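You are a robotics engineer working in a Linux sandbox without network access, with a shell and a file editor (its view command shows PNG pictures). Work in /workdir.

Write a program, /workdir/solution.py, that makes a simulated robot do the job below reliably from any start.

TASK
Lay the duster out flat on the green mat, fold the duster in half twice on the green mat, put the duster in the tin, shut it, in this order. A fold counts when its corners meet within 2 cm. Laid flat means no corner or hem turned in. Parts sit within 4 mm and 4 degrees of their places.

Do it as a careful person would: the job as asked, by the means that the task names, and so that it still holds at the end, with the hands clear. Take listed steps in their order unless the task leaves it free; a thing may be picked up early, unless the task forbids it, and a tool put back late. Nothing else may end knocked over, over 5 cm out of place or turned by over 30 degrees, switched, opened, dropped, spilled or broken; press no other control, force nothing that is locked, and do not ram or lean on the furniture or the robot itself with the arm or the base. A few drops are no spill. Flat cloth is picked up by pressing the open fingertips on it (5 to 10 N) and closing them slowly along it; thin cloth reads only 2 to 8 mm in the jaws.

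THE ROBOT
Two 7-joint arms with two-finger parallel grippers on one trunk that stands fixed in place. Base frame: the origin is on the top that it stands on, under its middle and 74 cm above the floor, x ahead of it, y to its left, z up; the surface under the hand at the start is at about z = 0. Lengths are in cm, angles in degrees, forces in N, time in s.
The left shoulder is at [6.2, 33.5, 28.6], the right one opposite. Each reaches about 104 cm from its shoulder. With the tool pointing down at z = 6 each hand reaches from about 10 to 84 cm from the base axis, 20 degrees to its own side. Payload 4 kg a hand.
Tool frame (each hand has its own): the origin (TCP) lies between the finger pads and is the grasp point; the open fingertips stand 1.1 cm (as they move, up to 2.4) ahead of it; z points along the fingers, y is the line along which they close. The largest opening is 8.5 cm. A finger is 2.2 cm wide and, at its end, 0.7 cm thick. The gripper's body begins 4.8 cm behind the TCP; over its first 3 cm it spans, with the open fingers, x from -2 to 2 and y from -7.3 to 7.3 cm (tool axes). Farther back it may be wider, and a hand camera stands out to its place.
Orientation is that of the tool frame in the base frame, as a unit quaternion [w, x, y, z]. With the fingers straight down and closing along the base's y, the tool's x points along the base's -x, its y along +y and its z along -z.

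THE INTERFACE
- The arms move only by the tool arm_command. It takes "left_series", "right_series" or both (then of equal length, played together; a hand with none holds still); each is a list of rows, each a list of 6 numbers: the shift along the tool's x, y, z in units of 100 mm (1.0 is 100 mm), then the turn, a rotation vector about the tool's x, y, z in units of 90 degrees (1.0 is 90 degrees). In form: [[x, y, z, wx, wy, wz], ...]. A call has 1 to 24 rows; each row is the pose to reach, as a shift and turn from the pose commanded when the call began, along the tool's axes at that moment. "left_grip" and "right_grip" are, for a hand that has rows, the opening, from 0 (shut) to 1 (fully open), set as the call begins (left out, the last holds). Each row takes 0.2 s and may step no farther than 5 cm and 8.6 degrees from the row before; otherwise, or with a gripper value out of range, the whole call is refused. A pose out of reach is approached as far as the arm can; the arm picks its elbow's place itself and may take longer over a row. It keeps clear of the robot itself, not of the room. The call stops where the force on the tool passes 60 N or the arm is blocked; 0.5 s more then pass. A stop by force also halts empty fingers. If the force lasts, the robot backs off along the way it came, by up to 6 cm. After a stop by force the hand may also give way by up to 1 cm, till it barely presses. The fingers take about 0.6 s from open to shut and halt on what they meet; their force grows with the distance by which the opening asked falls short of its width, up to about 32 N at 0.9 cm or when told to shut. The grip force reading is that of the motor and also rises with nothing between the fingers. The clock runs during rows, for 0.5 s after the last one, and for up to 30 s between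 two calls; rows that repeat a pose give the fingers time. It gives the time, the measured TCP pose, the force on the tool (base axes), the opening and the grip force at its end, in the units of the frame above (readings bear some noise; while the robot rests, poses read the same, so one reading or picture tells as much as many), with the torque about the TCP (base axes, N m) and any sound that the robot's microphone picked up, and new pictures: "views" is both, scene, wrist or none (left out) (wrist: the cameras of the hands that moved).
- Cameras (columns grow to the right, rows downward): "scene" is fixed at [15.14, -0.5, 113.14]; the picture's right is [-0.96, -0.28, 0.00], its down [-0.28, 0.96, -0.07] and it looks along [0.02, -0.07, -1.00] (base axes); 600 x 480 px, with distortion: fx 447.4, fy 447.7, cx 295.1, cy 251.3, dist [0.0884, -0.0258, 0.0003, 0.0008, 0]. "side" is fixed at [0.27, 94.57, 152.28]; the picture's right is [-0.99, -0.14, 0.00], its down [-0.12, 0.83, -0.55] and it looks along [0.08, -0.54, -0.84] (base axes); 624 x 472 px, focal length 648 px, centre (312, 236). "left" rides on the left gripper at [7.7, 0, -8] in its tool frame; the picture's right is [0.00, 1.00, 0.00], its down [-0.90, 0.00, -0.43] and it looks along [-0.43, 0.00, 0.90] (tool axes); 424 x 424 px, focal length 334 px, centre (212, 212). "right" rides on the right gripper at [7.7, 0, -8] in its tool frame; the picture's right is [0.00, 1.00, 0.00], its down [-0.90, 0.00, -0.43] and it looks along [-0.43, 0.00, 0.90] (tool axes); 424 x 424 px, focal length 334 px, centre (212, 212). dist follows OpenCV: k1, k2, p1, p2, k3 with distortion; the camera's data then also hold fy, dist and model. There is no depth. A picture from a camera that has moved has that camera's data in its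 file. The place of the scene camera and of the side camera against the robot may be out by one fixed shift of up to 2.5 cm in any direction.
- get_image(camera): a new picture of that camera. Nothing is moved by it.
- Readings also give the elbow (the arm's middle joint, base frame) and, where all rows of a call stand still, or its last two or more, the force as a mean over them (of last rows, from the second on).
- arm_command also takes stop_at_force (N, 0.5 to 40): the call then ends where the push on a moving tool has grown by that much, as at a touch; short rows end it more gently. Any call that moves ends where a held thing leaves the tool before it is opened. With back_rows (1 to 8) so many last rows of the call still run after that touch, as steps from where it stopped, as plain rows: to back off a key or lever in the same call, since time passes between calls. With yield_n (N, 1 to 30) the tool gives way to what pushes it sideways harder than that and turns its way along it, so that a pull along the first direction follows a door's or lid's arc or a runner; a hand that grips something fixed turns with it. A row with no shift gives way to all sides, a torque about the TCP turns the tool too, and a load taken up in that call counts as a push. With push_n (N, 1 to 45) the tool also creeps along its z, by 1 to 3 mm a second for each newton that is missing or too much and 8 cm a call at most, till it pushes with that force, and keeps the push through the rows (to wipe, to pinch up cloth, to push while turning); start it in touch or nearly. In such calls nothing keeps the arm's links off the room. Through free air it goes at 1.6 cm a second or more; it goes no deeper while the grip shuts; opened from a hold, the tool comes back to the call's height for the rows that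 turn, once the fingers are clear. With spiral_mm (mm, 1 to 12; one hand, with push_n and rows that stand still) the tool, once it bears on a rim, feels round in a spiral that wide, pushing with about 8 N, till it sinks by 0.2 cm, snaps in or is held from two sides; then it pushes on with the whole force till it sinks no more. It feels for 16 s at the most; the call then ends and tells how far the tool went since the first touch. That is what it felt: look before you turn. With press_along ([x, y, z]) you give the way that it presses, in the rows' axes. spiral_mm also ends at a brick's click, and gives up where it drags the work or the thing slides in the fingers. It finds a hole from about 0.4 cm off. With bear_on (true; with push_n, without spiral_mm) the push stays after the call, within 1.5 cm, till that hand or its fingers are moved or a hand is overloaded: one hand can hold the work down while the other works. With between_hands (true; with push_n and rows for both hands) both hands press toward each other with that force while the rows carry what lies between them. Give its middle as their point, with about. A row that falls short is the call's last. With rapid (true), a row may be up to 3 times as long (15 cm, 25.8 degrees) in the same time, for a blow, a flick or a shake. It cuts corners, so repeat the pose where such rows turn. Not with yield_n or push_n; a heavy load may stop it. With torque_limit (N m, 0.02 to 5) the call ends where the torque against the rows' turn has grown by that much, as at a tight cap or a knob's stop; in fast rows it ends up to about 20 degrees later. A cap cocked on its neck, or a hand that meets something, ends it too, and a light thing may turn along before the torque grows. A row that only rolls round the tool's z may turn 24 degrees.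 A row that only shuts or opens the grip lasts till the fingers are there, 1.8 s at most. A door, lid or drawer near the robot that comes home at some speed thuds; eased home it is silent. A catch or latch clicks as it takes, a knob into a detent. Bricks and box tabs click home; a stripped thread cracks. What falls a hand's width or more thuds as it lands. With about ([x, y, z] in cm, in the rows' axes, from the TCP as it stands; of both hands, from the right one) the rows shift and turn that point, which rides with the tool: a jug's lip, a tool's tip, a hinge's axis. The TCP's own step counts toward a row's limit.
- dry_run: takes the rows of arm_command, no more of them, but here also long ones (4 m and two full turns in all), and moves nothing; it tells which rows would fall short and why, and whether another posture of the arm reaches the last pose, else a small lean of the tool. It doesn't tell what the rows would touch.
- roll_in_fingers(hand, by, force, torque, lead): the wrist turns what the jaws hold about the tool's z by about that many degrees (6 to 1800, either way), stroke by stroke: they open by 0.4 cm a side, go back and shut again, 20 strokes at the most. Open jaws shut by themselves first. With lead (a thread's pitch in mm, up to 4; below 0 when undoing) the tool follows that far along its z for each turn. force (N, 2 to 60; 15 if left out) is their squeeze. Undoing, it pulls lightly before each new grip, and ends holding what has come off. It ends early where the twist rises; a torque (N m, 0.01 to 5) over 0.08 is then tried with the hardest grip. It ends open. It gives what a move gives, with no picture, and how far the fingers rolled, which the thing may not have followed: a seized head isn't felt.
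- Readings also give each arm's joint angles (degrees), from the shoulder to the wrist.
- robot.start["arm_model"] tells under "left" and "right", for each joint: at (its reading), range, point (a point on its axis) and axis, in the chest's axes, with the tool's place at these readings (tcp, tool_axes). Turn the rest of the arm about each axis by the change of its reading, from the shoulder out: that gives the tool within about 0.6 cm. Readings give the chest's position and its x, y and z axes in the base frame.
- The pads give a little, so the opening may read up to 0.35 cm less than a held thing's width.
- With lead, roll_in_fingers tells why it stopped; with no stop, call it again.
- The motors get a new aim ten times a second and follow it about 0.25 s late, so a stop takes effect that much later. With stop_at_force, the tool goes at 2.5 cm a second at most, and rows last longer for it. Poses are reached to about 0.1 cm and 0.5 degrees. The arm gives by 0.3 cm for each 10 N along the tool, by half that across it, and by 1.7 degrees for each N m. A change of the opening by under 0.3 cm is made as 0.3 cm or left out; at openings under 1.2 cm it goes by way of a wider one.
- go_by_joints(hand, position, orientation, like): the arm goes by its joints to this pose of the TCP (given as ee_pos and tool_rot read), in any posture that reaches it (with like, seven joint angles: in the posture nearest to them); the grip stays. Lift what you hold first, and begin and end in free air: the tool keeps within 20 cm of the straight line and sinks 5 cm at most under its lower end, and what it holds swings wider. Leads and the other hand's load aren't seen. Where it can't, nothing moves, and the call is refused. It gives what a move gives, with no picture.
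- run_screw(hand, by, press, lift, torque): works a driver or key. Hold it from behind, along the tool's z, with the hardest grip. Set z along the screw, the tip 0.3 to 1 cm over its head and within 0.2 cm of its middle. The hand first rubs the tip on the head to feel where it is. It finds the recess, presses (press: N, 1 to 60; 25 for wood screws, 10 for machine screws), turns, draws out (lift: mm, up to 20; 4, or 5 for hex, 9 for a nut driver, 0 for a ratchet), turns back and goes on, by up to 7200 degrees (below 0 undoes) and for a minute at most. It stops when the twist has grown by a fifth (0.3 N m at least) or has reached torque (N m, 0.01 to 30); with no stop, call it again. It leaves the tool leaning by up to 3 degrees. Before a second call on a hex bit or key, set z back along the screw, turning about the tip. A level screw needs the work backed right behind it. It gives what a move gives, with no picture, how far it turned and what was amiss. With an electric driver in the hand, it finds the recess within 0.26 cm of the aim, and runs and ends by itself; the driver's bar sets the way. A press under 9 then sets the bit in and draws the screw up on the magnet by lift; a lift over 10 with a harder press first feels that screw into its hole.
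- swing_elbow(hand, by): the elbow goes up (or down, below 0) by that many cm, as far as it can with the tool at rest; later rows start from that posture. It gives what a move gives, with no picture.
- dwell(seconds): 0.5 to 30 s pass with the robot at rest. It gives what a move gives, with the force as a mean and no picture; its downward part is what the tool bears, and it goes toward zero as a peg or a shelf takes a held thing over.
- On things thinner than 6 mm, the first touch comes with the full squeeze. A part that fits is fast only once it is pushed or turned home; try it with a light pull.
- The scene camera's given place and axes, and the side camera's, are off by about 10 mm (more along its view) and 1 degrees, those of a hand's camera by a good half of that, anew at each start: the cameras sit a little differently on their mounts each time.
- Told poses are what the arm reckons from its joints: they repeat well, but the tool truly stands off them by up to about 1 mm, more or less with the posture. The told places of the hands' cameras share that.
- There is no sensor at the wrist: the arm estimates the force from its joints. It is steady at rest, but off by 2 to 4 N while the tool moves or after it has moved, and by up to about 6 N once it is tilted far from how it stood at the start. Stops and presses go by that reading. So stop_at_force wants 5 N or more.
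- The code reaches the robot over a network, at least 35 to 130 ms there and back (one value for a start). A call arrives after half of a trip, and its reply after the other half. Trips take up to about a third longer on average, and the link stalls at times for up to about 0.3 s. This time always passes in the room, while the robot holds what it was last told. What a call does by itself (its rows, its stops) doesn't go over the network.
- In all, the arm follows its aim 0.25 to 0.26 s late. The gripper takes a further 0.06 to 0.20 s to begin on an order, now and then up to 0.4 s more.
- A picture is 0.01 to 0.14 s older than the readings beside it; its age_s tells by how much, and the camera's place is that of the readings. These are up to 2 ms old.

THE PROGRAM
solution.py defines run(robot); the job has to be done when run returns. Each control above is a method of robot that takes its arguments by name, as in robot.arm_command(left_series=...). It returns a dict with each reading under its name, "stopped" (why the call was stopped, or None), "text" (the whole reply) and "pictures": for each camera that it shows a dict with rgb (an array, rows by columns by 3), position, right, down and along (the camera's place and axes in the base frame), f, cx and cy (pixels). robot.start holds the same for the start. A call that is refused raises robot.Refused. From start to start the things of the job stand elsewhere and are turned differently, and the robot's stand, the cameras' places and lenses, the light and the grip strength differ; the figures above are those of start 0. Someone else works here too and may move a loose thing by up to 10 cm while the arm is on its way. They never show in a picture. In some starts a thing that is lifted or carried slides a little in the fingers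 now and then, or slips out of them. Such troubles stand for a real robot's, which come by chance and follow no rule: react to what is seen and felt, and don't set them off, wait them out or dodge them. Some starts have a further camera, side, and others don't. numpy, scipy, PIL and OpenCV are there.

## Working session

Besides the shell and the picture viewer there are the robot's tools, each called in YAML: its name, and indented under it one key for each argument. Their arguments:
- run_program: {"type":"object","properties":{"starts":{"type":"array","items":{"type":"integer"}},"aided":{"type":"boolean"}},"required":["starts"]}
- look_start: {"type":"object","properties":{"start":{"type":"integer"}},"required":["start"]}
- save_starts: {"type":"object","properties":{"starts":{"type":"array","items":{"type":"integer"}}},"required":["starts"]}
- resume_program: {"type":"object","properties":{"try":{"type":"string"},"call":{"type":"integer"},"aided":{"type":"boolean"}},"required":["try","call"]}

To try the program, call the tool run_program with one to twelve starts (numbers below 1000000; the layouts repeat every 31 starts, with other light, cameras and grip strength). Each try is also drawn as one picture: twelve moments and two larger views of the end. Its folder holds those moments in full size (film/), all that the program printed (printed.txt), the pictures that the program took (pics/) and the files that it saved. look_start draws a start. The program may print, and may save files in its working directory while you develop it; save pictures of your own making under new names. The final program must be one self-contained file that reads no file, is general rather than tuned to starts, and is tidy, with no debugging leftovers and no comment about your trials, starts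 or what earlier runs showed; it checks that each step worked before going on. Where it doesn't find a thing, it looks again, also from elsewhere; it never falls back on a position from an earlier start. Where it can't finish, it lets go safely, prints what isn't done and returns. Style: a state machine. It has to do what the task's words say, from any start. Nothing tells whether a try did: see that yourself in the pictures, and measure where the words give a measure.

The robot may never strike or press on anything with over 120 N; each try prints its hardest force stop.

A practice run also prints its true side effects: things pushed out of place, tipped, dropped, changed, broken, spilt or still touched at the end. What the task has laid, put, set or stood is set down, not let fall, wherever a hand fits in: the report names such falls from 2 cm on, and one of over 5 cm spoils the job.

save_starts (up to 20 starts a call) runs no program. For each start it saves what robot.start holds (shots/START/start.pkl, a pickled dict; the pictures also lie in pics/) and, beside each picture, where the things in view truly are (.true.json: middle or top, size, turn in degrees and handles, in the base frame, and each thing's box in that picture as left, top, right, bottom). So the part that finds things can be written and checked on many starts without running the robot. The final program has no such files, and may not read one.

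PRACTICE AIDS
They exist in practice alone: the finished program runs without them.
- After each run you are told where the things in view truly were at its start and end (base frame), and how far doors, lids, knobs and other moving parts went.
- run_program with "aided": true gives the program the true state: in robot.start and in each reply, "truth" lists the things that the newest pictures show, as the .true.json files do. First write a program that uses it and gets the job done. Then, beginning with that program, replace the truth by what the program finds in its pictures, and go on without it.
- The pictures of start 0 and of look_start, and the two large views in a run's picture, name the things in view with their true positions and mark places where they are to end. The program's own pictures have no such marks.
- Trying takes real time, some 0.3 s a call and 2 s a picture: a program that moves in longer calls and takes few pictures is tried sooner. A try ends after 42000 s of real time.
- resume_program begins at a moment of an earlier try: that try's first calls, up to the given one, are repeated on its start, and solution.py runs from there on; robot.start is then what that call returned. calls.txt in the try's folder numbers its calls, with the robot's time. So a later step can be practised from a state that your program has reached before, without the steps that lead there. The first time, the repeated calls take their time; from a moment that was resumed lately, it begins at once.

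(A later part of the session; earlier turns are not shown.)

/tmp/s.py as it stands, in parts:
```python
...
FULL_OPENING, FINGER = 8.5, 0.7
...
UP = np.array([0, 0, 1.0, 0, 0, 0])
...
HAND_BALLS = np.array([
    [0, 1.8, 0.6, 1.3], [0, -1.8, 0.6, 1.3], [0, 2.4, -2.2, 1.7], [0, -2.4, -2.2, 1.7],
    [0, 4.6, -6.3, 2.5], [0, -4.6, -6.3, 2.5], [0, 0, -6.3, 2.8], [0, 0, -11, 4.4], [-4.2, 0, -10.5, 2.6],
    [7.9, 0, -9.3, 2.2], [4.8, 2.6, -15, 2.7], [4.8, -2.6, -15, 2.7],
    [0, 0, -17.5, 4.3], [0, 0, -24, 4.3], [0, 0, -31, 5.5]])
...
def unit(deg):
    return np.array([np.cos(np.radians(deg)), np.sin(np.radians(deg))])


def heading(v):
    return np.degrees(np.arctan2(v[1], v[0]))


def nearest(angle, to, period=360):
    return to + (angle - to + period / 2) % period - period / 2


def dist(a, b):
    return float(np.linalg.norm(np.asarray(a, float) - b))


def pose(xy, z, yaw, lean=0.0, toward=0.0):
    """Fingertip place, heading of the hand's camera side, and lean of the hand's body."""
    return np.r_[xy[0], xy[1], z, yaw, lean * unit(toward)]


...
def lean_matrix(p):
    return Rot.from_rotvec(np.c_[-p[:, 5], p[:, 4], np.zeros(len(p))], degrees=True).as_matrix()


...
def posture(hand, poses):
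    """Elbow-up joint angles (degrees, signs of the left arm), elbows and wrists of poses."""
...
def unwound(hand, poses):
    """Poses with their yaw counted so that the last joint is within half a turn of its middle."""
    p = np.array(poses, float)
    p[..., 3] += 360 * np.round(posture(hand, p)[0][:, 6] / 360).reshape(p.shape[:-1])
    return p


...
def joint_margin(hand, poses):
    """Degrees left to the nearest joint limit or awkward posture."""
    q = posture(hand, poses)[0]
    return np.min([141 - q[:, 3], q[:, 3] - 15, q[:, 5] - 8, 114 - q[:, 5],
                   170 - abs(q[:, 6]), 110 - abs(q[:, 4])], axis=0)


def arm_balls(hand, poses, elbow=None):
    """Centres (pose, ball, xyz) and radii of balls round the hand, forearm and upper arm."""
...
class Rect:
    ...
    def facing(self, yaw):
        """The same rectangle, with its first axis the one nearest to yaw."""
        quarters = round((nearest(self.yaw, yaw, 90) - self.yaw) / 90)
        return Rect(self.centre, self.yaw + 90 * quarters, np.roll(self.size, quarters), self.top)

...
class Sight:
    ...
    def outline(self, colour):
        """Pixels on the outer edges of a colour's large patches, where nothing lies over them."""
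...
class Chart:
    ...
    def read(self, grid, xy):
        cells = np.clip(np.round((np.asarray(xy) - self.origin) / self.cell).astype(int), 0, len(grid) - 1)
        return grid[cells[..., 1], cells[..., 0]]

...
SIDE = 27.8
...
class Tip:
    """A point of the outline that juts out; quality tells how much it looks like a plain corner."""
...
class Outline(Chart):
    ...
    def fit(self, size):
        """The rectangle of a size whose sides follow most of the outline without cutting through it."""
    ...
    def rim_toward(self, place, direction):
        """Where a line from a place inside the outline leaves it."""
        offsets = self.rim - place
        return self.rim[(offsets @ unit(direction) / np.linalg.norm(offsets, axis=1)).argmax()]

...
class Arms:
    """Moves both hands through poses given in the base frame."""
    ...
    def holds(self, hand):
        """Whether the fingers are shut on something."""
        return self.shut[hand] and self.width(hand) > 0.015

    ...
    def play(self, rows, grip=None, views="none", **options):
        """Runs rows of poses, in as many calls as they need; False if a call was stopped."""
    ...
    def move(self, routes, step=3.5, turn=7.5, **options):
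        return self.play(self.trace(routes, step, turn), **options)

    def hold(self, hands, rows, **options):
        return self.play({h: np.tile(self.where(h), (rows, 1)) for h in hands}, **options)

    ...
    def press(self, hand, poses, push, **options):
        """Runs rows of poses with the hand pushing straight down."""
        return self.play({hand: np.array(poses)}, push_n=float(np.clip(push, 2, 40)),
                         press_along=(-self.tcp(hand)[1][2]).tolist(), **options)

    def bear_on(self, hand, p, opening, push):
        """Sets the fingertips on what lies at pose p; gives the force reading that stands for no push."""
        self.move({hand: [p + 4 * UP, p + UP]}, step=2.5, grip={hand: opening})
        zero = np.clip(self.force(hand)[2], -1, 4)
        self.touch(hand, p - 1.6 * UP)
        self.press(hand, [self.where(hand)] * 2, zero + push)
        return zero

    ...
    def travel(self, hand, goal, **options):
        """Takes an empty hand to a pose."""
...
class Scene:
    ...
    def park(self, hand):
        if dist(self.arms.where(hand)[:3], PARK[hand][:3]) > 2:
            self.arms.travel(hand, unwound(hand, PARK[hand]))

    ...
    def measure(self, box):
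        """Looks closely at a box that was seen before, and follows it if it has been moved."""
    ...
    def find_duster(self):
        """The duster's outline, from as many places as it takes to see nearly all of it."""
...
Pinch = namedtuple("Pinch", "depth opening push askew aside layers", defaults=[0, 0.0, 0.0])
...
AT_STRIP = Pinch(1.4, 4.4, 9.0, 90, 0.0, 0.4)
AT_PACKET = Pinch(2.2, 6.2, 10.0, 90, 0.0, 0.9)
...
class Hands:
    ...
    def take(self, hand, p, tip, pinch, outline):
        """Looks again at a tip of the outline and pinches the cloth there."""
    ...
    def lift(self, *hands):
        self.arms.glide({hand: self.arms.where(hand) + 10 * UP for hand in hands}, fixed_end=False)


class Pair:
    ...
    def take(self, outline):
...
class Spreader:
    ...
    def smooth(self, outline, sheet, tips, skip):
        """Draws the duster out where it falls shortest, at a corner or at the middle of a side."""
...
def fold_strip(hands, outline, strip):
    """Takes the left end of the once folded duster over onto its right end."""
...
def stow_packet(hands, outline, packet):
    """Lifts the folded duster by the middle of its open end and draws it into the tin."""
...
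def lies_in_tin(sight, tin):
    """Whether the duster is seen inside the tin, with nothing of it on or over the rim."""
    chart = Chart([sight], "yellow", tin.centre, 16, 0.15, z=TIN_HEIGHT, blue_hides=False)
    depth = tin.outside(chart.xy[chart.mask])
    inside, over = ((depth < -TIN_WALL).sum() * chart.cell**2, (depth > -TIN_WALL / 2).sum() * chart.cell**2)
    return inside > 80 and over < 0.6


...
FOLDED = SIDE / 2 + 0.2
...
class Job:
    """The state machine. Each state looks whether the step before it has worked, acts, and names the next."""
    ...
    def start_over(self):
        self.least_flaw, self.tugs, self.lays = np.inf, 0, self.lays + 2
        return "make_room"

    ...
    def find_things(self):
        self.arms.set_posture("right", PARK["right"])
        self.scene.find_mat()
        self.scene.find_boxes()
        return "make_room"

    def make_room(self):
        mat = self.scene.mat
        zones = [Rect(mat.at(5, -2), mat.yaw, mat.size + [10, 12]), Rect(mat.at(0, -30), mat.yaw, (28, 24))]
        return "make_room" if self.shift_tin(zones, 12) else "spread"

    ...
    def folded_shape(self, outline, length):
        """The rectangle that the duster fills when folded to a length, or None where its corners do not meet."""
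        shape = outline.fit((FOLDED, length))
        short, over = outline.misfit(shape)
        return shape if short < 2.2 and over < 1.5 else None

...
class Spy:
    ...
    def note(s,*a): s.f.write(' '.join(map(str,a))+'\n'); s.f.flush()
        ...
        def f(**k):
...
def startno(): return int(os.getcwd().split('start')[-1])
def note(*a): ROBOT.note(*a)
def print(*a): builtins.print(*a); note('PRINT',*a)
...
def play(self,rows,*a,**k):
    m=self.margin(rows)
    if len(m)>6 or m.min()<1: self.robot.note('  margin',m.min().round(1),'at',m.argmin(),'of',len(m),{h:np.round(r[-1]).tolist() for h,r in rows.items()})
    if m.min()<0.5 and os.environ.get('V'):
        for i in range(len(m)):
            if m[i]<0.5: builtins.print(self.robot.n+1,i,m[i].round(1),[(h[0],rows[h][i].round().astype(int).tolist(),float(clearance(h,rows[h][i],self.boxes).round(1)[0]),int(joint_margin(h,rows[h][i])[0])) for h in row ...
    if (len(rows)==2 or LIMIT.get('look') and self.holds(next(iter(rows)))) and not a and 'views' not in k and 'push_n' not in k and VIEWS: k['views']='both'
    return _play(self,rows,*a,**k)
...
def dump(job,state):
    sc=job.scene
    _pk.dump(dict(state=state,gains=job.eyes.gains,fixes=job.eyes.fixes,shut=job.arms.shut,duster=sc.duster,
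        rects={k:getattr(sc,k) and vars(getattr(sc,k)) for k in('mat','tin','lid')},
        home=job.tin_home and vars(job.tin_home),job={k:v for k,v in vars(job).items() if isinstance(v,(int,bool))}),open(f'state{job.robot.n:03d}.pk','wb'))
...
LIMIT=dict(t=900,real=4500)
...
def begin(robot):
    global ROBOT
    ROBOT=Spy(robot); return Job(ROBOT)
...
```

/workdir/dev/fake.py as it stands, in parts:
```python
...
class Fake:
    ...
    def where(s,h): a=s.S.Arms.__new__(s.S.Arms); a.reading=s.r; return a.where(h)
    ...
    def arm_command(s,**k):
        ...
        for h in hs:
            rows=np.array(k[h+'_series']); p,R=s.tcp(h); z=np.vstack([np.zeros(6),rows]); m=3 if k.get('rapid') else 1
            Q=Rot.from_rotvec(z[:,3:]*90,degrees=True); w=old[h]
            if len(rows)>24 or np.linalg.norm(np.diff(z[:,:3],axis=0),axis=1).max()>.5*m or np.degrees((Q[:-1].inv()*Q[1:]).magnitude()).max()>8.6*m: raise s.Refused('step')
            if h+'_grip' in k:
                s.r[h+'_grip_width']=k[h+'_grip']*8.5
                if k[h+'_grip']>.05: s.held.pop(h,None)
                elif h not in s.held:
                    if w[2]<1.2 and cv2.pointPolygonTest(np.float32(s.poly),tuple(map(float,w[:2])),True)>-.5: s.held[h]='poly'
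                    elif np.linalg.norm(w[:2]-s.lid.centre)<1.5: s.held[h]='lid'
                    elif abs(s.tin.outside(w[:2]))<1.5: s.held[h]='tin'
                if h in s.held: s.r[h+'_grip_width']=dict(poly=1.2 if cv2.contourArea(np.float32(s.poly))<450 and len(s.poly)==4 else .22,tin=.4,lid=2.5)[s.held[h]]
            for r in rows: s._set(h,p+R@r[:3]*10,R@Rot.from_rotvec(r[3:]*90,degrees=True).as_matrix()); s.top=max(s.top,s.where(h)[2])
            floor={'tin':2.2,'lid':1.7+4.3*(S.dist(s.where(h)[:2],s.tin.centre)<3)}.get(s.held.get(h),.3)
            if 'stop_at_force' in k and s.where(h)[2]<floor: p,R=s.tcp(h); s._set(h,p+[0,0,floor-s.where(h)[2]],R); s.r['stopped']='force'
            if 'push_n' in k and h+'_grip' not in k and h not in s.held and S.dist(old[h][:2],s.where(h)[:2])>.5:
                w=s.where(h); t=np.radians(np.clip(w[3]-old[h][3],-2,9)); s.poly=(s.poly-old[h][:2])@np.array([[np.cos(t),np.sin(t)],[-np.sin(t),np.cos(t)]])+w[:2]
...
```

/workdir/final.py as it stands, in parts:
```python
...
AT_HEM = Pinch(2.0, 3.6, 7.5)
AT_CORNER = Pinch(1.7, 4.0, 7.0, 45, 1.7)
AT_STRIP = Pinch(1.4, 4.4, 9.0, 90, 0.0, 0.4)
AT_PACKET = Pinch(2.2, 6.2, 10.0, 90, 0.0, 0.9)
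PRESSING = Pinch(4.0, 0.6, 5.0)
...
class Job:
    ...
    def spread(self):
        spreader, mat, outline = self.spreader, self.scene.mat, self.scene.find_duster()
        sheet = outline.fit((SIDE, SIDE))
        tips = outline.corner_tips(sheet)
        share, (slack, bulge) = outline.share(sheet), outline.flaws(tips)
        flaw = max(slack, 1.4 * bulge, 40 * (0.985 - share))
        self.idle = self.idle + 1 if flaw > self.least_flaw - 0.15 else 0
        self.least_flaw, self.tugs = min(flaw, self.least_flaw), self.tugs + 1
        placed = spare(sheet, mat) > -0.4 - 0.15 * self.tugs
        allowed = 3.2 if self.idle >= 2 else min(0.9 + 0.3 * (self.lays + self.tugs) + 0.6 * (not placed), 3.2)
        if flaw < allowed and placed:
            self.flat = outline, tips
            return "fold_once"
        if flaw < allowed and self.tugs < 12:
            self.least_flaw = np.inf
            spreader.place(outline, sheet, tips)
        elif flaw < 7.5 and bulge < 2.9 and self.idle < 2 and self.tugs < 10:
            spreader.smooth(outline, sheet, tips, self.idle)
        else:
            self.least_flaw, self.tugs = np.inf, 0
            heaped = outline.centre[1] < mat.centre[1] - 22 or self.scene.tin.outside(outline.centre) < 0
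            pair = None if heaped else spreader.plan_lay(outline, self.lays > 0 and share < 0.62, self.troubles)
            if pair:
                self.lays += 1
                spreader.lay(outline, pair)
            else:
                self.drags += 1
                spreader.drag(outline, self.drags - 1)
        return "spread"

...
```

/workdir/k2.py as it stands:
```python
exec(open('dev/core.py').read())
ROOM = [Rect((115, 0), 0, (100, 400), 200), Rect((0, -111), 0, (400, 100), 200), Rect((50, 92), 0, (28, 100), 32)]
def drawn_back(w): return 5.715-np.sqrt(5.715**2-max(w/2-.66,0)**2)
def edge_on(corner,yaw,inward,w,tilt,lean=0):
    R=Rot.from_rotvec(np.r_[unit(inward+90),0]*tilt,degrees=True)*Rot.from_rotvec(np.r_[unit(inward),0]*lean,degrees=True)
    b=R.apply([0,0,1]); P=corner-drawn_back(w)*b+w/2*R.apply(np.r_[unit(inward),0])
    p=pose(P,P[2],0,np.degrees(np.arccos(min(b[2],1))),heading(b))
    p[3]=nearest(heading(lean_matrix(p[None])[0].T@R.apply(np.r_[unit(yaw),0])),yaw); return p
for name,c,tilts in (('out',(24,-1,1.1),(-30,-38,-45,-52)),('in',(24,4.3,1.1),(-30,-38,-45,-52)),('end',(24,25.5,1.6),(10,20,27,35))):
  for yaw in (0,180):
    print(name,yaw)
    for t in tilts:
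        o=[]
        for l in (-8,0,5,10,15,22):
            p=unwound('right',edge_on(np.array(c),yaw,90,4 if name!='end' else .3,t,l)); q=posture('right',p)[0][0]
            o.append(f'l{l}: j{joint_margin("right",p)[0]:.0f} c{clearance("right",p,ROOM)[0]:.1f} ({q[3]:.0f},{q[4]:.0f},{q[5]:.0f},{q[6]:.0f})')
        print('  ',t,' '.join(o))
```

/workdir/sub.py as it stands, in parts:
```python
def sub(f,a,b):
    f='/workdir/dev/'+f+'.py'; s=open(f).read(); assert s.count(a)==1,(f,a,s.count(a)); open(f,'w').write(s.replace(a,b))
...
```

View /workdir/m.png

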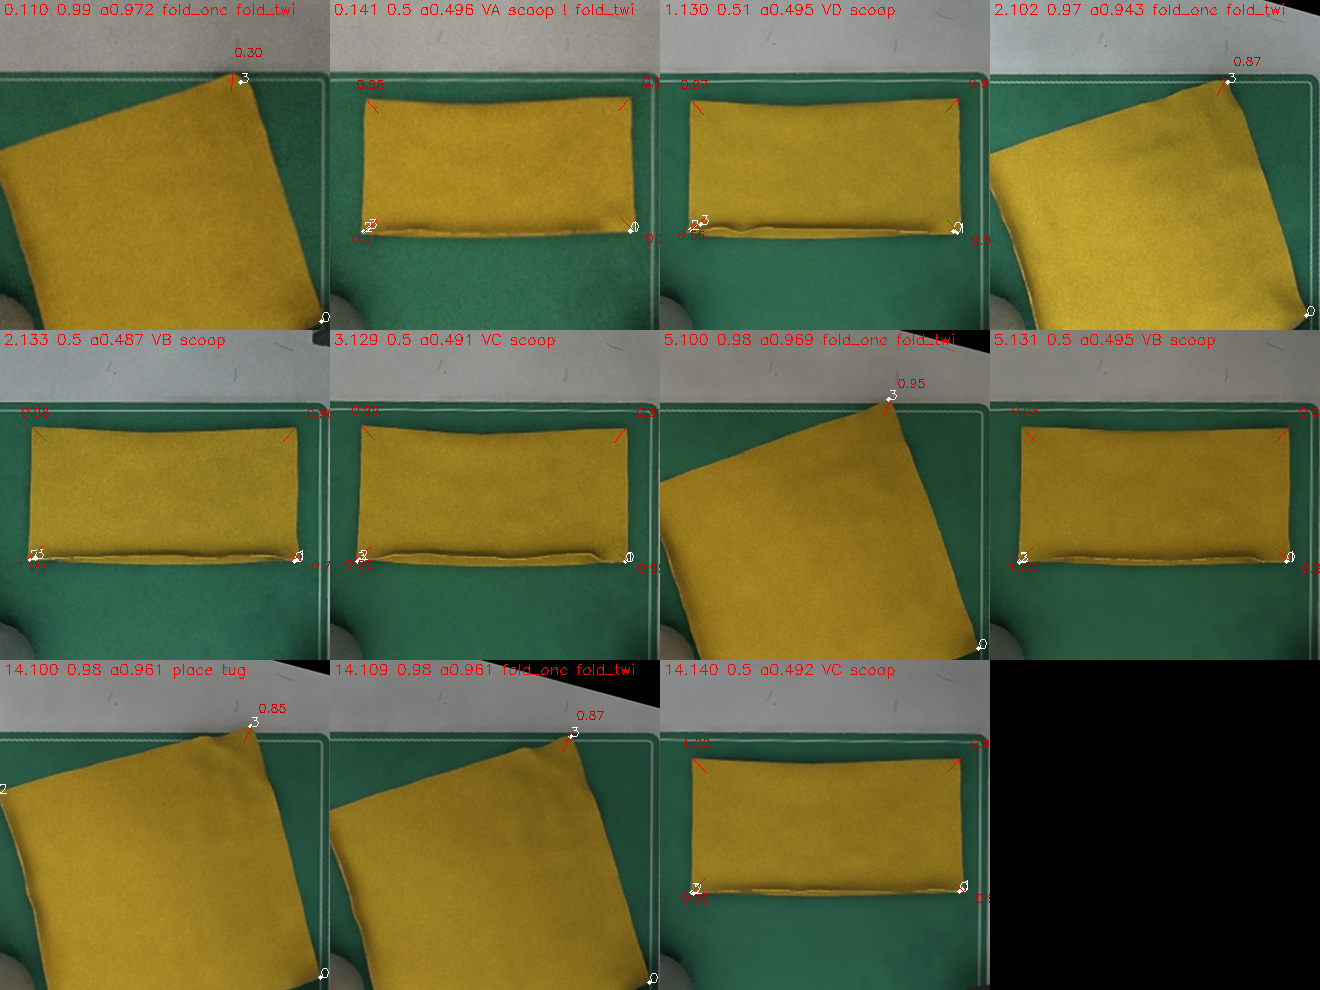

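```bash
cd /workdir && sed -n 20,52p dev/fold2.py | cut -c1-220; sed -n 55,80p dev_030/tin.py; grep -n "STOW_PATH =" dev_030/tin.py; T=1 python3 lg.py 030_start23 214 256 | sed 's/ B tin.*//' | cut -c1-200 | grep -v "^ *margin" | tail -50
```

```text
Pair.release=release
if os.path.basename(os.getcwd()).count('start') and idx()%4==3: AT_CORNER=AT_CORNER._replace(still=True)
_flaws=Outline.flaws
def flip(job,outline,strip,lean):
    hands,arms=job.hands,job.arms; way=nearest(strip.yaw,0,180)-90
    tip=Tip(outline.rim_toward(strip.centre,way+180),way,0); far=outline.rim_toward(strip.centre,way)
    hand,p,c=hands.nearer_hand(tip,AT_EDGE,[(far-4.5*unit(way),0)],'left'); job.scene.park(OTHER[hand])
    hands.take(hand,p,tip,AT_EDGE,outline); p=arms.where(hand); end=far-4.8*unit(way)
    route=[pose(p[:2]+s*(end-p[:2]),z,p[3],l*lean,way) for s,z,l in((.08,3.5,-.2),(.3,8,-.1),(.52,10.3,.1),(.78,8.3,.5),(.94,4.8,.9),(1,2.3,1))]
    hands.carry({hand:route[:3]},step=1.5); side_pic(job); hands.carry({hand:route[3:]},step=1.5); side_pic(job)
    arms.hold([hand],3,grip={hand:2.6},views='both' if VIEWS else 'none')
    arms.glide({hand:[pose(end+d*unit(way),z,p[3],l*lean,way) for d,z,l in((1.5,1.6,.6),(3,1.2,.2),(6,1.1,0))]},fixed_end=False,step=1.2)
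    hands.lift(hand); job.scene.duster=strip.centre+7*unit(way); job.crease=way+180
def fold_twice(self):
    note('STATE fold_twice after call',self.robot.n); dump(self,'fold_twice'); LIMIT['look']=1
    o=self.scene.find_duster(); strip=self.folded_shape(o,SIDE); self.crease=0
    if strip is None: return self.start_over()
    tips=[Tip(c,0,0) for c in strip.corners()]; v=[0,1,2,0,3,4,0,2,1,3,0,4][idx()]; note('>> V%d'%v)
    if v==0: fold(self.hands,o,tips,AT_EDGE)
    if v==1: fold(self.hands,o,tips,AT_EDGE,AT_EDGE)
    if v==2: fold(self.hands,o,tips,AT_EDGE._replace(still=False))
    if v==3: flip(self,o,strip,0)
    if v==4: flip(self,o,strip,35)
    return 'check_folds'
Job.fold_twice=fold_twice
def check_folds(self):
    note('STATE check_folds after call',self.robot.n); dump(self,'check_folds')
    o=self.scene.find_duster(); self.folded_shape(o,FOLDED)
    return 'put_back' if o.area<330 else self.start_over()
Job.check_folds=check_folds
def stow(self):
    note('STATE stow after call',self.robot.n); dump(self,'stow')
    global AT_EDGE
        hand, p, cost = hands.nearer_hand(tip, AT_EDGE, [(end, way - packet.yaw)], "right")
        room = room_for(hand, pose(end, 3, p[3] + way - packet.yaw, STOW_PATH[-1][2], way), ROOM)[0]
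        plans.append((cost + ((way - packet.yaw) / 120)**2 + max(3 - room, 0), way, hand, p))
    _, way, hand, p = min(plans, key=lambda plan: plan[0])
    scene.park(OTHER[hand])
    hands.take(hand, p, tip, AT_EDGE, outline)
    p = arms.where(hand)
    hands.carry({hand: [pose(p[:2] + back * unit(tip.inward), z, p[3]) for back, z in ((2, 6), (6, 14), (6, 22))]})
    scene.mind(scene.lid)
    scene.duster = tin.centre
    for _ in range(3):
        way, aim = nearest(tin.yaw, way, 90), tin.centre
        route = [pose(aim + ahead * unit(way), z, p[3] + way - packet.yaw, lean, way) for ahead, z, lean in STOW_PATH]
        hands.carry({hand: [arms.where(hand) * (1 - UP) + 22 * UP] + route[:2]})
        if scene.follow(tin, [hands.eyes.snap(hand)]) > 0.2 and dist(tin.centre, aim) < 0.7:
            break
    hands.carry({hand: route[2:5]}, step=1.2)
    hands.carry({hand: route[5:]}, step=1.2, stop_at_force=12)
    arms.hold([hand], 3, grip={hand: arms.width(hand) + 2.0})
    hands.lift(hand)
    scene.mind(tin, scene.lid)


def lies_in_tin(sight, tin):
    """Whether the duster is seen inside the tin, with nothing of it on or over the rim."""
    chart = Chart([sight], "yellow", tin.centre, 16, 0.15, z=TIN_HEIGHT, blue_hides=False)
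6:STOW_PATH = ((-3, 22, 0), (-5, 17, 10), (-6.3, 13, 15), (-5.8, 11, 15), (-3, 10, 15), (0, 7.8, 15), (2.2, 5, 20), (3.2, 2.2, 20))
  # == free_place [R([39.82, -19.66] 0.5 [18.3, 18.3] t5.0) R([35.86, -15.61] 0.3 [18.6, 18.6] t0.0) R([42.45, -41.82] 78.0 [18.3, 18.3] t1.5) [R([23.58, 7.23] 0.1 [17.1, 17.1] t0.0)]] -> [R([35.86, -
  # >> move_tin [. . R([35.86, -15.61] 0.3 [18.6, 18.6] t5.0)] M2.6
224 t444.6 right: 0.42  |r [39.72 -10.6 9.46] F [-0.6 -0.8 -0.5] w 3.61 0.1 M-1.3
225 t447.1 saf: 8  |r [39.69 -10.63 4.46] F [-0.5 -0.4 0.7] w 3.61 0.1 M-1.3
226 t448.5 right: 0.0  |r [39.67 -10.63 4.54] F [-0.8 -1.4 0.9] w 0.27 36.4 M-1.2
227 t450.1   |r [35.82 -6.54 5.71] F [-1.0 -0.4 -1.8] w 0.27 36.3 T [[17.2 0.5 1.0] [17.1 0.2 1.3] [17.2 0.6 1.4] [16.9 1.0 1.8]] top 2.5 open 0.25
228 t451.6 saf: 6 STOP |r [35.85 -6.58 4.57] F [-1.0 0.2 -1.4] w 0.27 35.8 T [[17.2 0.5 1.0] [17.1 0.2 1.3] [17.2 0.6 1.4] [16.9 1.0 1.8]] top 2.5 open 0.25
229 t453.0 right: 0.35  |r [35.84 -6.59 4.55] F [-1.0 -0.6 -0.1] w 3.0 0.0 T [[17.2 0.5 1.0] [17.1 0.2 1.3] [17.2 0.6 1.4] [16.9 1.0 1.8]] top 2.5 open 0.25
230 t454.4   |r [35.8 -6.61 13.58] F [-1.0 -0.5 -0.1] w 3.0 0.1
  # STATE put_back after call 230 t 454.4
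231 t456.2 right: 1.0  |r [30.99 -15.68 26.81] F [0.7 0.9 -1.5] w 8.51 0.0
232 t456.9   |r [31.02 -15.64 26.78] F [0.7 0.4 -1.1] w 8.51 0.1 T [[17.2 0.5 1.0] [17.1 0.2 1.3] [17.2 0.6 1.4] [16.9 1.0 1.8]] top 2.5 open 0.25
  # == follow [R([36.01, -15.7] 0.6 [18.3, 18.3] t5.0) [.]] -> 1.00
  # == free_place [R([36.01, -15.7] 0.6 [18.3, 18.3] t5.0) R([35.86, -15.61] 0.3 [18.6, 18.6] t0.0) R([42.45, -41.82] 78.0 [18.3, 18.3] t1.5) [R([23.58, 7.23] 0.1 [17.1, 17.1] t0.0)]] -> [R([35.86, -1
  # STATE stow after call 232 M7.6
233 t460.1 right: 1.0  |r [18.46 7.3 37.82] F [1.1 -0.3 -1.4] w 8.51 0.0
234 t460.8   |r [18.5 7.26 37.83] F [1.3 0.1 -1.3] w 8.51 0.0 T [[17.2 0.5 1.0] [17.1 0.2 1.3] [17.2 0.6 1.4] [16.9 1.0 1.8]] top 2.5 open 0.25
  # == find_duster [.] -> Outline(a0.248 open1.00 [Tip([30.7, 0.4] 135 q0.91) Tip([30.5, 14.2] -135 q0.90) Tip([16.2, 13.6] -39 q0.96) Tip([16.7, 0.2] 46 q0.88)])
  # >> take [. right [23.4, 12.6, 0.3, 1.5, 2.0, 0.1] Tip([23.4, 14.2] 271 q0.00) [1.60 5.00 7.00 90 True False]] M11.6
235 t463.2 right: 0.58  |r [18.52 12.52 13.59] F [-1.3 0.4 -0.9] w 5.02 0.0
236 t464.0   |r [18.56 12.51 13.64] F [-1.2 -0.1 -1.0] w 5.02 0.0 T [[17.2 0.5 1.0] [17.1 0.2 1.3] [17.2 0.6 1.4] [16.9 1.0 1.8]] top 2.5 open 0.25
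  # == hover [. right [23.4, 12.6, 0.3, 1.5, 2.0, 0.1] 5.00] -> Outline(a0.168 open0.49 [Tip([15.6, 13.6] -41 q0.91)])
  # == differs [] -> False
237 t465.8 right: 0.58  |r [23.45 12.61 3.6] F [-0.4 -0.3 -0.7] w 5.02 0.1
238 t467.3 saf: 5 STOP |r [23.47 12.69 2.63] F [-0.4 -1.2 1.8] w 5.05 0.5
239 t468.2 push_n: 6.3  |r [23.47 12.71 2.59] F [-1.0 -1.8 5.7] w 5.05 1.6
240 t469.8 right: np.float64(0.16), push_n: 6.3  |r [23.61 12.84 2.96] F [1.2 1.1 6.0] w 1.41 1.7
241 t470.9 right: 0.0, push_n: 2.3  |r [23.76 12.93 3.11] F [1.3 1.7 4.5] w 0.87 34.9
242 t471.9   |r [23.76 12.93 3.11] F [1.3 1.8 4.7] w 0.87 35.3 T [[17.5 0.6 1.4] [17.4 0.3 1.8] [17.7 1.4 1.6] [17.1 3.4 1.5]] top 3.1 open 0.25
243 t472.7   |r [23.67 12.57 3.49] F [-0.3 -0.2 0.3] w 0.8 32.9 T [[17.5 0.6 1.3] [17.3 0.3 1.8] [17.6 1.3 1.5] [17.0 3.3 1.4]] top 3.2 open 0.24
  # == pinch [. right [23.4, 12.6, 0.3, 1.5, 2.0, 0.1] 5.00 7.00 None] -> True M6.6
244 t475.5   |r [23.61 6.58 24.33] F [-0.2 -0.2 -1.2] w 0.8 32.7 T [[19.0 7.3 8.5] [18.3 6.6 7.6] [18.6 6.1 9.9] [17.5 5.4 12.1]] top 23.4 open 0.09
245 t479.3   |r [36.16 -20.18 19.2] F [-0.3 -0.1 -1.9] w 0.8 32.5 T [[31.4 -20.9 3.6] [30.8 -21.8 2.7] [31.3 -22.0 4.7] [30.1 -22.1 7.1]] top 18.3 open 0.1
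246 t480.1   |r [36.18 -20.17 19.24] F [-0.5 0.0 -1.6] w 0.8 33.0 T [[31.5 -19.8 3.5] [31.0 -20.4 2.5] [31.3 -21.3 4.7] [30.1 -21.6 7.0]] top 18.3 open 0.09
  # == follow [R([36.04, -15.69] 0.6 [18.3, 18.3] t5.0) [.]] -> 0.42 M8.6
247 t482.6   |r [36.04 -18.11 12.21] F [0.1 -0.5 -1.2] w 0.84 33.6 T [[32.0 -19.9 1.1] [31.2 -22.6 0.6] [32.2 -22.6 0.7] [30.1 -23.3 1.5]] top 11.3 open 0.16
248 t487.4 saf: 12  |r [36.03 -11.71 4.31] F [0.5 -0.9 0.0] w 0.84 33.2 T [[31.4 -19.4 0.8] [30.9 -22.4 0.6] [31.9 -22.4 0.7] [29.2 -21.2 1.3]] top 3.9 open 0.21
249 t488.8 right: 0.33  |r [36.0 -11.72 4.34] F [0.5 -0.2 0.8] w 2.85 0.0 T [[31.3 -19.3 0.8] [30.8 -22.3 0.6] [31.8 -22.2 0.7] [29.0 -21.0 1.4]] top 3.9 open 0.22
250 t490.1   |r [36.0 -11.71 14.38] F [-0.1 0.5 -1.4] w 2.85 0.0
  # STATE check_tin after call 250 t 490.1
251 t491.7 right: 1.0  |r [31.02 -15.72 26.76] F [0.4 0.5 -0.8] w 8.47 0.0
252 t492.4   |r [31.03 -15.71 26.8] F [0.6 0.6 0.2] w 8.47 0.0 T [[31.3 -19.3 0.9] [30.8 -22.3 0.6] [31.8 -22.2 0.7] [29.1 -21.1 1.4]] top 4.3 open 0.22
  # == follow [R([36.01, -15.73] 0.6 [18.3, 18.3] t5.0) [.]] -> 1.00
  # == lies_in_tin [. R([36.01, -15.73] 0.6 [18.3, 18.3] t5.0)] -> True
  # STATE shut after call 252 t 492.4
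253 t498.1 hand: right,   |r [37.52 -41.87 23.31] F [1.1 0.2 -2.3] w 8.47 0.1
254 t498.9 right: 1.0  |r [37.52 -41.75 23.46] F [1.0 0.8 -2.4] w 8.47 0.0
255 t499.6   |r [37.51 -41.76 23.44] F [1.1 0.9 -2.1] w 8.47 0.0 T [[31.3 -19.3 0.9] [30.8 -22.3 0.6] [31.8 -22.2 0.7] [29.1 -21.1 1.4]] top 4.3 open 0.22
  # == follow [R([42.4, -41.9] 78.1 [18.3, 18.3] t1.5) [.]] -> 1.00
256 t501.7 right: 0.58  |r [42.43 -41.95 7.94] F [-0.6 -0.5 0.1] w 5.02 0.1 M0.6
```

```bash
cd /workdir && cat sub.py && python3 - <<'E'
from sub import *
sub('hands',"AT_CORNER = Pinch(1.7, 4.0, 7.0, 45, 1.7)","AT_CORNER = Pinch(1.7, 4.0, 7.0, 45, 3.7)")
sub('hands',"AT_PACKET = Pinch(2.2, 6.2, 10.0, 90, 0.0, 0.9)","AT_PACKET = Pinch(2.2, 6.2, 10.0, 90, 0.0, 0.36)")
sub('flat',"","") if 0 else None
sub('main',"spreader.smooth(outline, sheet, tips, self.idle)","spreader.smooth(outline, sheet, tips, self.idle + self.troubles)")
E
cat > dev/two.py <<'E'

STARTS=[int(s) for s in '0 1 2 3 4 5 7 21 14 9 19 11'.split()]
def idx(): return STARTS.index(startno()) if startno() in STARTS else startno()%12
LIMIT.update(t=480,real=2500)
V='wrist' if VIEWS else 'none'; VB='both' if VIEWS else 'none'
def drawn_back(w): return 5.715-np.sqrt(5.715**2-max(w/2-.66,0)**2)
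def edge_on(corner,yaw,inward,w,tilt,lean=0):
    R=Rot.from_rotvec(np.r_[unit(inward+90),0]*tilt,degrees=True)*Rot.from_rotvec(np.r_[unit(inward),0]*lean,degrees=True)
    b=R.apply([0,0,1]); P=corner-drawn_back(w)*b+w/2*R.apply(np.r_[unit(inward),0])
    p=pose(P,P[2],0,np.degrees(np.arccos(min(b[2],1))),heading(b))
    p[3]=nearest(heading(lean_matrix(p[None])[0].T@R.apply(np.r_[unit(yaw),0])),yaw); return p
FLAT=[False]
_tom=Arms.tilt_onto_mat
def tom(self,hand,across,push):
    if not FLAT[0]: return _tom(self,hand,across,push)
Arms.tilt_onto_mat=tom
def pinch31(self, hand, p, opening, push, inward=None, layers=0.33):
    def tilt(width): return pose((0, 0), 0, 0, -np.degrees(layers / (width + FINGER)), heading(across))
    across = unit(p[3] + 90) * np.sign(unit(p[3] + 90) @ unit(inward))
    zero = self.bear_on(hand, p + tilt(opening), opening, push)
    for width in np.linspace(opening, 1.4, 5)[1:]:
        row = self.where(hand) + pose(across * (self.width(hand) - width) / 2, 0, 0) + tilt(width) - tilt(self.width(hand))
        self.press(hand, [row] * 3, zero + push, grip={hand: width})
    self.press(hand, [self.where(hand)] * 3, zero + 4, grip={hand: 0.5})
    self.press(hand, [self.where(hand) + pose(0.15 * unit(p[3]), 0, 0)] * 3, zero + 3, grip={hand: 0})
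    self.hold([hand], 1); self.move({hand: self.where(hand) + 0.6 * UP}); note('== pinch ->',self.holds(hand))
    return self.holds(hand)
def scoop(job,outline,strip,back,H,tilt,G,xo,first):
    hands,arms=job.hands,job.arms; note('>> V',back,H,tilt,G,xo,first)
    way=nearest(strip.yaw,0,180)+90; u,c=unit(way),unit(way-90); W=6.0; XL=13
    edge,far=(outline.rim_toward(strip.centre,way+t)+xo*c for t in(180,0))
    yaw=unwound('right',pose(edge,1,way-90))[3]
    def B(d,z,w=W,t=-tilt): return edge_on(np.r_[edge+d*u,z],yaw,way,w,t,XL)
    tip=Tip(outline.rim_toward(edge+back*u,way-90),way+90,0); P=Pinch(1.1,3.6,7.5,90,0,.01)
    p=unwound('left',pose(tip.place-P.depth*c,.55,way,12,way))
    arms.travel('right',B(-9,7,t=-25),grip={'right':W})
    FLAT[0]=True; hands.take('left',p,tip,P,outline); FLAT[0]=False
    p=arms.where('left')
    up=[p+pose(-s*s*.33*H*c+s*s*.24*H*u,s*(H-p[2]),0,s*16,way) for s in(.35,.7,1)]
    arms.move({'left':up},step=1.0,turn=4)
    arms.move({'right':[B(-5,2.5),B(-1.5,1.15)]},step=2,views=VB)
    arms.move({'right':B(G,1.15)},step=1.0,views=VB)
    def close():
        for w in(4.4,2.9,1.4,0): arms.play({'right':np.array([B(G,1.15,max(w,.3))]*3)},grip={'right':w},views=V if w in(0,2.9) else 'none')
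    if first: close()
    arms.move({'left':up[1::-1]+[p+.3*UP]},step=1.0,turn=4)
    arms.hold(['right'],1,views=VB)
    if not first: close()
    note('== pinch -> scooped',arms.width('right'))
    arms.hold(['left'],2,grip={'left':3.0}); arms.move({'left':[p+2*UP,p+pose(5*u,11,0)]})
    job.scene.park('left'); arms.hold(['right'],1,views=VB)
    if arms.width('right')<.15:
        arms.play({'right':np.array([B(G,1.3,2.5)]*3)},grip={'right':2.5})
        arms.move({'right':[B(-2,1.5,2.5),B(-4,5,2.5,-35),B(-3,11,2.5,0)]},step=1.2); return False
    a=edge+G*u; end=far-(G+.4)*u; span=dist(a,end)
    route=[edge_on(np.r_[a+s*(end-a),1.1+z*span],yaw,way,.3,t,XL) for s,z,t in((.03,.12,-tilt+6),(.18,.3,-25),(.5,.41,-5),(.75,.35,8),(.92,.2,12),(1,.05,13))]
    arms.move({'right':route[:3]},step=1.5,turn=5,views=VB); arms.move({'right':route[3:]},step=1.5,views=VB)
    arms.hold(['right'],3,grip={'right':3.4},views=VB)
    arms.move({'right':[pose(end+d*u,z,yaw,l,way) for d,z,l in((1.2,2.0,8),(2.7,1.6,2),(5.5,1.3,0))]},step=1.2,views=V)
    hands.lift('right'); job.scene.duster=strip.centre+7*u; job.side=way; return True
VAR={0:(5,6,45,3,0,0),1:(3.5,7,45,3,0,0),2:(5,8,45,3,0,0),4:(5,6,38,2.6,0,0),5:(3.5,7,45,3,0,1),6:(5,8,38,3.4,-1,0),8:(6.5,8,45,2.6,0,0),9:(3.5,9,45,3,-1,1),10:(5,7,50,3,0,1)}
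def fold_twice(self):
    global AT_STRIP
    note('STATE fold_twice after call',self.robot.n); dump(self,'fold_twice')
    for k in range(2):
        o=self.scene.find_duster(); strip=self.folded_shape(o,SIDE)
        if strip is None: return self.start_over() if k==0 else 'done'
        LIMIT.update(t=self.arms.reading['time']+260,real=3600)
        if idx() not in VAR:
            keep=Arms.pinch; Arms.pinch=pinch31; AT_STRIP=AT_STRIP._replace(layers=.28); note('>> V31')
            try: fold_strip(self.hands,o,strip)
            finally: Arms.pinch=keep
            self.side=-90; break
        if scoop(self,o,strip,*(VAR[idx()] if k==0 else (3.5,9.5,45,2.6,.5,0))): break
    else: return 'done'
    return 'check_folds'
Job.fold_twice=fold_twice
def check_folds(self):
    note('STATE check_folds after call',self.robot.n); dump(self,'check_folds'); LIMIT['look']=1
    o=self.scene.find_duster(); self.folded_shape(o,FOLDED)
    if o.area>260: raise Enough
    return 'put_back'
Job.check_folds=check_folds
def stow(self):
    note('STATE stow after call',self.robot.n); dump(self,'stow')
    global AT_PACKET
    k=[0,1,2,0,1,2,0,1,3,3,1,3][idx()]; w=[6.2,5.2,6.2,4.8][k]; AT_PACKET=AT_PACKET._replace(opening=w,depth=w/2-.9); note('>> S%d'%k)
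    o=self.scene.find_duster(); f=o.fit((FOLDED,FOLDED))
    stow_packet(self.hands,o,f.facing([0,self.side+180,self.side,0][k]))
    return 'check_tin'
Job.stow=stow
def check_tin(self):
    note('STATE check_tin after call',self.robot.n); dump(self,'check_tin')
    if not lies_in_tin(self.scene.measure(self.scene.tin),self.scene.tin): raise Enough
    return 'shut'
Job.check_tin=check_tin
if os.environ.get('V'):
    def run(robot):
        job=begin(robot); job.find_things(); job.make_room(); job.scene.duster=np.array([24,15.]); job.fold_twice(); job.scene.duster=np.array([24,15.])
E
sh mk.sh two; sed -i 's/if w\[2\]<1.2 and cv2.pointPolygonTest/if w[2]<1.6 and cv2.pointPolygonTest/' dev/fake.py; for n in 0 9; do V=1 python3 dev/fake.py $n 24 15 0 14 27.8 2>&1 | cut -c1-200 | tail -22; grep -A70 ">> V" runs/fake_start$n/log.txt | grep margin | cut -c1-120; done
```

```text
def sub(f,a,b):
    f='/workdir/dev/'+f+'.py'; s=open(f).read(); assert s.count(a)==1,(f,a,s.count(a)); open(f,'w').write(s.replace(a,b))
def cut(f,a,b,new):
    f='/workdir/dev/'+f+'.py'; s=open(f).read(); assert s.count(a)==1,(f,a,s.count(a)); i=s.index(a); j=s.index(b,i+1) if b else len(s); open(f,'w').write(s[:i]+new+s[j:])
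82 6 -1.1 [('l', [28, 5, 5, 90, 0, 19], 8.2, 4)]
82 7 -1.7 [('l', [28, 5, 4, 90, 0, 18], 7.5, 5)]
82 8 -1.9 [('l', [28, 5, 3, 90, 0, 16], 6.6, 5)]
82 9 -1.6 [('l', [28, 5, 2, 90, 0, 14], 5.8, 4)]
82 10 -1.9 [('l', [29, 5, 1, 90, 0, 12], 4.9, 3)]
83 0 -1.9 [('r', [24, 6, 3, 5, 14, -44], 3.6, 5)]
84 0 -1.6 [('r', [25, 5, 3, 5, 14, -44], 3.3, 6)]
84 1 -1.6 [('r', [25, 5, 3, 5, 14, -44], 3.3, 6)]
84 2 -1.6 [('r', [25, 5, 3, 5, 14, -44], 3.3, 6)]
85 0 -1.2 [('r', [25, 5, 2, 5, 14, -44], 2.8, 6)]
85 1 -1.2 [('r', [25, 5, 2, 5, 14, -44], 2.8, 6)]
85 2 -1.2 [('r', [25, 5, 2, 5, 14, -44], 2.8, 6)]
86 0 -0.6 [('r', [25, 4, 2, 5, 14, -44], 2.3, 5)]
86 1 -0.6 [('r', [25, 4, 2, 5, 14, -44], 2.3, 5)]
86 2 -0.6 [('r', [25, 4, 2, 5, 14, -44], 2.3, 5)]
87 0 -0.3 [('r', [25, 4, 1, 5, 14, -44], 2.0, 5)]
87 1 -0.3 [('r', [25, 4, 1, 5, 14, -44], 2.0, 5)]
87 2 -0.3 [('r', [25, 4, 1, 5, 14, -44], 2.0, 5)]
88 0 -0.3 [('l', [29, 5, 1, 90, 0, 12], 4.9, 3)]
88 1 -0.3 [('l', [29, 5, 1, 90, 0, 12], 4.9, 3)]
89 0 -0.3 [('l', [29, 5, 3, 90, 0, 12], 6.6, 5)]
sim 139 cpu 5
  margin 3.4 at 10 of 11 {'right': [24.0, -5.0, 8.0, 3.0, 13.0, -25.0]}
  margin 2.6 at 17 of 18 {'left': [30.0, 1.0, 12.0, 90.0, -0.0, 12.0]}
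  margin -0.7 at 7 of 8 {'left': [27.0, 8.0, 6.0, 90.0, -0.0, 28.0]}
  margin 0.3 at 4 of 5 {'right': [24.0, 7.0, 3.0, 5.0, 14.0, -44.0]}
  margin -1.3 at 7 of 8 {'left': [29.0, 6.0, 1.0, 90.0, -0.0, 12.0]}
  margin -1.3 at 0 of 1 {'right': [24.0, 7.0, 3.0, 5.0, 14.0, -44.0]}
  margin -0.9 at 0 of 3 {'right': [24.0, 6.0, 3.0, 5.0, 14.0, -44.0]}
  margin -0.3 at 0 of 3 {'right': [24.0, 5.0, 2.0, 5.0, 14.0, -44.0]}
  margin 0.3 at 0 of 3 {'right': [24.0, 5.0, 2.0, 5.0, 14.0, -44.0]}
  margin 0.8 at 0 of 3 {'right': [24.0, 4.0, 1.0, 5.0, 14.0, -44.0]}
  margin 0.8 at 0 of 2 {'left': [29.0, 6.0, 1.0, 90.0, -0.0, 12.0]}
  margin 0.8 at 0 of 4 {'left': [29.0, 11.0, 12.0, 90.0, -0.0, 12.0]}
  margin 3.6 at 10 of 11 {'right': [24.0, -5.0, 8.0, 3.0, 13.0, -25.0]}
  margin 3.0 at 9 of 16 {'left': [30.0, 2.0, 12.0, 90.0, 0.0, 12.0]}
  margin -0.3 at 11 of 12 {'left': [25.0, 7.0, 10.0, 90.0, 0.0, 28.0]}
  margin 0.7 at 4 of 5 {'right': [24.0, 6.0, 3.0, 5.0, 14.0, -44.0]}
  margin -1.9 at 8 of 11 {'left': [29.0, 5.0, 1.0, 90.0, 0.0, 12.0]}
  margin -1.9 at 0 of 1 {'right': [24.0, 6.0, 3.0, 5.0, 14.0, -44.0]}
  margin -1.6 at 0 of 3 {'right': [25.0, 5.0, 3.0, 5.0, 14.0, -44.0]}
  margin -1.2 at 0 of 3 {'right': [25.0, 5.0, 2.0, 5.0, 14.0, -44.0]}
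  margin -0.6 at 0 of 3 {'right': [25.0, 4.0, 2.0, 5.0, 14.0, -44.0]}
  margin -0.3 at 0 of 3 {'right': [25.0, 4.0, 1.0, 5.0, 14.0, -44.0]}
  margin -0.3 at 0 of 2 {'left': [29.0, 5.0, 1.0, 90.0, 0.0, 12.0]}
  margin -0.3 at 0 of 4 {'left': [29.0, 10.0, 12.0, 90.0, 0.0, 12.0]}
86 6 -1.1 [('l', [28, 5, 5, 90, 0, 19], 8.2, 4)]
86 7 -1.7 [('l', [28, 5, 4, 90, 0, 18], 7.5, 5)]
86 8 -1.9 [('l', [28, 5, 3, 90, 0, 16], 6.6, 5)]
86 9 -1.6 [('l', [28, 5, 2, 90, 0, 14], 5.8, 4)]
86 10 -1.9 [('l', [29, 5, 1, 90, 0, 12], 4.9, 3)]
87 0 -1.9 [('r', [24, 6, 3, 5, 14, -44], 3.6, 5)]
88 0 -1.6 [('r', [25, 5, 3, 5, 14, -44], 3.3, 6)]
88 1 -1.6 [('r', [25, 5, 3, 5, 14, -44], 3.3, 6)]
88 2 -1.6 [('r', [25, 5, 3, 5, 14, -44], 3.3, 6)]
89 0 -1.2 [('r', [25, 5, 2, 5, 14, -44], 2.8, 6)]
89 1 -1.2 [('r', [25, 5, 2, 5, 14, -44], 2.8, 6)]
89 2 -1.2 [('r', [25, 5, 2, 5, 14, -44], 2.8, 6)]
90 0 -0.6 [('r', [25, 4, 2, 5, 14, -44], 2.3, 5)]
90 1 -0.6 [('r', [25, 4, 2, 5, 14, -44], 2.3, 5)]
90 2 -0.6 [('r', [25, 4, 2, 5, 14, -44], 2.3, 5)]
91 0 -0.3 [('r', [25, 4, 1, 5, 14, -44], 2.0, 5)]
91 1 -0.3 [('r', [25, 4, 1, 5, 14, -44], 2.0, 5)]
91 2 -0.3 [('r', [25, 4, 1, 5, 14, -44], 2.0, 5)]
92 0 -0.3 [('l', [29, 5, 1, 90, 0, 12], 4.9, 3)]
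92 1 -0.3 [('l', [29, 5, 1, 90, 0, 12], 4.9, 3)]
93 0 -0.3 [('l', [29, 5, 3, 90, 0, 12], 6.6, 5)]
sim 146 cpu 6
  margin 2.9 at 14 of 15 {'right': [23.0, -5.0, 8.0, 3.0, 13.0, -25.0]}
  margin 2.9 at 9 of 16 {'left': [30.0, 2.0, 12.0, 90.0, -0.0, 12.0]}
  margin -0.4 at 10 of 11 {'left': [26.0, 7.0, 9.0, 90.0, -0.0, 28.0]}
  margin 0.6 at 3 of 6 {'right': [23.0, 2.0, 3.0, 5.0, 14.0, -44.0]}
  margin 0.5 at 4 of 5 {'right': [23.0, 7.0, 3.0, 5.0, 14.0, -44.0]}
  margin -0.1 at 0 of 11 {'left': [28.0, 5.0, 1.0, 90.0, -0.0, 12.0]}
  margin 0.2 at 0 of 1 {'right': [23.0, 4.0, 1.0, 5.0, 14.0, -44.0]}
  margin 0.2 at 0 of 2 {'left': [28.0, 5.0, 1.0, 90.0, -0.0, 12.0]}
  margin 0.2 at 0 of 4 {'left': [28.0, 10.0, 12.0, 90.0, -0.0, 12.0]}
  margin 3.6 at 10 of 11 {'right': [24.0, -5.0, 8.0, 3.0, 13.0, -25.0]}
  margin 3.0 at 9 of 16 {'left': [30.0, 2.0, 12.0, 90.0, -0.0, 12.0]}
  margin -0.3 at 11 of 12 {'left': [25.0, 7.0, 10.0, 90.0, -0.0, 28.0]}
  margin 0.8 at 4 of 5 {'right': [24.0, 6.0, 3.0, 5.0, 14.0, -44.0]}
  margin -1.9 at 8 of 11 {'left': [29.0, 5.0, 1.0, 90.0, -0.0, 12.0]}
  margin -1.9 at 0 of 1 {'right': [24.0, 6.0, 3.0, 5.0, 14.0, -44.0]}
  margin -1.6 at 0 of 3 {'right': [25.0, 5.0, 3.0, 5.0, 14.0, -44.0]}
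  margin -1.2 at 0 of 3 {'right': [25.0, 5.0, 2.0, 5.0, 14.0, -44.0]}
  margin -0.6 at 0 of 3 {'right': [25.0, 4.0, 2.0, 5.0, 14.0, -44.0]}
  margin -0.3 at 0 of 3 {'right': [25.0, 4.0, 1.0, 5.0, 14.0, -44.0]}
  margin -0.3 at 0 of 2 {'left': [29.0, 5.0, 1.0, 90.0, -0.0, 12.0]}
  margin -0.3 at 0 of 4 {'left': [29.0, 10.0, 12.0, 90.0, -0.0, 12.0]}
```

```bash
cd /workdir && cat > k3.py <<'E'
exec(open('k2.py').read().split('for name')[0])
def balls(hand,p,w):
    HAND_BALLS[:6,1]=np.array([w/2+.3,w/2*.8+1.1,2.8+w*.24]).repeat(2)*np.tile([1,-1],3)
    return arm_balls(hand,p)
def gap(a,b):
    g=np.linalg.norm(a[0][0][:,None]-b[0][0],axis=-1)-a[1][:,None]-b[1]; i,j=np.unravel_index(g.argmin(),g.shape); return f'{g.min():.1f}({i},{j})'
for yaw in (90,70,50):
 for lx,ly in ((0,12),(10,12),(15,20),(22,20),(22,10),(30,15)):
    o=[]
    for place,w in (((29.3,5.5,.6),3),((28.5,6,3),.3),((27.3,7.5,6),.3),((26.5,7,9),.3)):
        A=unwound('left',np.r_[place,yaw,lx,ly]); B=unwound('right',edge_on(np.array([24,4.3,1.15]),0,90,6,-45,13))
        o.append(gap(balls('left',A,w),balls('right',B,6))+f' j{joint_margin("left",A)[0]:.0f}')
    print(yaw,lx,ly,*o,posture('left',A)[0].round()[0,3:])
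E
python3 k3.py
```

```text
90 0 12 -2.7(5,3) j3 -1.0(5,5) j6 -0.3(1,3) j6 -0.3(1,3) j8 [ 133.  -23.   23. -113.]
90 10 12 -1.3(5,3) j17 -0.8(5,5) j16 -0.1(1,3) j14 -0.1(1,3) j15 [ 126.  -27.   36. -104.]
90 15 20 -0.1(5,3) j17 0.6(3,3) j16 0.2(1,3) j13 0.0(1,3) j14 [127. -40.  40. -83.]
90 22 20 0.8(5,3) j23 1.1(3,3) j22 0.4(1,3) j19 0.2(1,3) j20 [121. -37.  49. -85.]
90 22 10 0.0(8,9) j29 -0.1(5,5) j27 0.2(1,3) j25 -0.0(1,5) j25 [ 116.  -26.   52. -103.]
90 30 15 0.8(8,9) j33 1.3(5,5) j31 0.5(1,3) j29 0.2(1,5) j28 [113. -31.  59. -93.]
70 0 12 -2.1(8,5) j3 -0.5(6,5) j6 -0.1(1,3) j6 -0.2(1,3) j8 [133. -23.  23. -93.]
70 10 12 -0.6(5,3) j17 0.2(5,5) j16 0.1(1,3) j14 -0.0(1,3) j15 [126. -27.  36. -84.]
70 15 20 0.7(5,3) j17 0.8(3,3) j16 0.3(1,3) j13 0.1(1,3) j14 [127. -40.  40. -63.]
70 22 20 1.5(5,3) j23 1.3(3,3) j22 0.5(1,3) j19 0.2(1,3) j20 [121. -37.  49. -65.]
70 22 10 0.7(8,9) j29 0.8(5,5) j27 0.3(1,3) j25 0.1(1,5) j25 [116. -26.  52. -83.]
70 30 15 1.1(8,9) j33 1.8(3,3) j31 0.6(1,3) j29 0.3(1,3) j28 [113. -31.  59. -73.]
50 0 12 -2.7(8,5) j3 -0.5(6,5) j6 0.0(1,3) j6 -0.2(0,5) j8 [133. -23.  23. -73.]
50 10 12 -1.1(8,5) j17 0.3(8,5) j16 0.2(1,3) j14 -0.1(0,5) j15 [126. -27.  36. -64.]
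50 15 20 0.6(8,5) j17 1.2(3,3) j16 0.5(1,3) j13 0.1(1,3) j14 [127. -40.  40. -43.]
50 22 20 1.7(4,9) j23 1.7(3,3) j22 0.6(1,3) j19 0.2(1,3) j20 [121. -37.  49. -45.]
50 22 10 0.3(4,9) j29 0.9(4,9) j27 0.4(1,3) j25 0.0(0,5) j25 [116. -26.  52. -63.]
50 30 15 1.5(4,9) j33 1.5(4,9) j31 0.7(1,3) j29 0.3(0,5) j28 [113. -31.  59. -53.]
```

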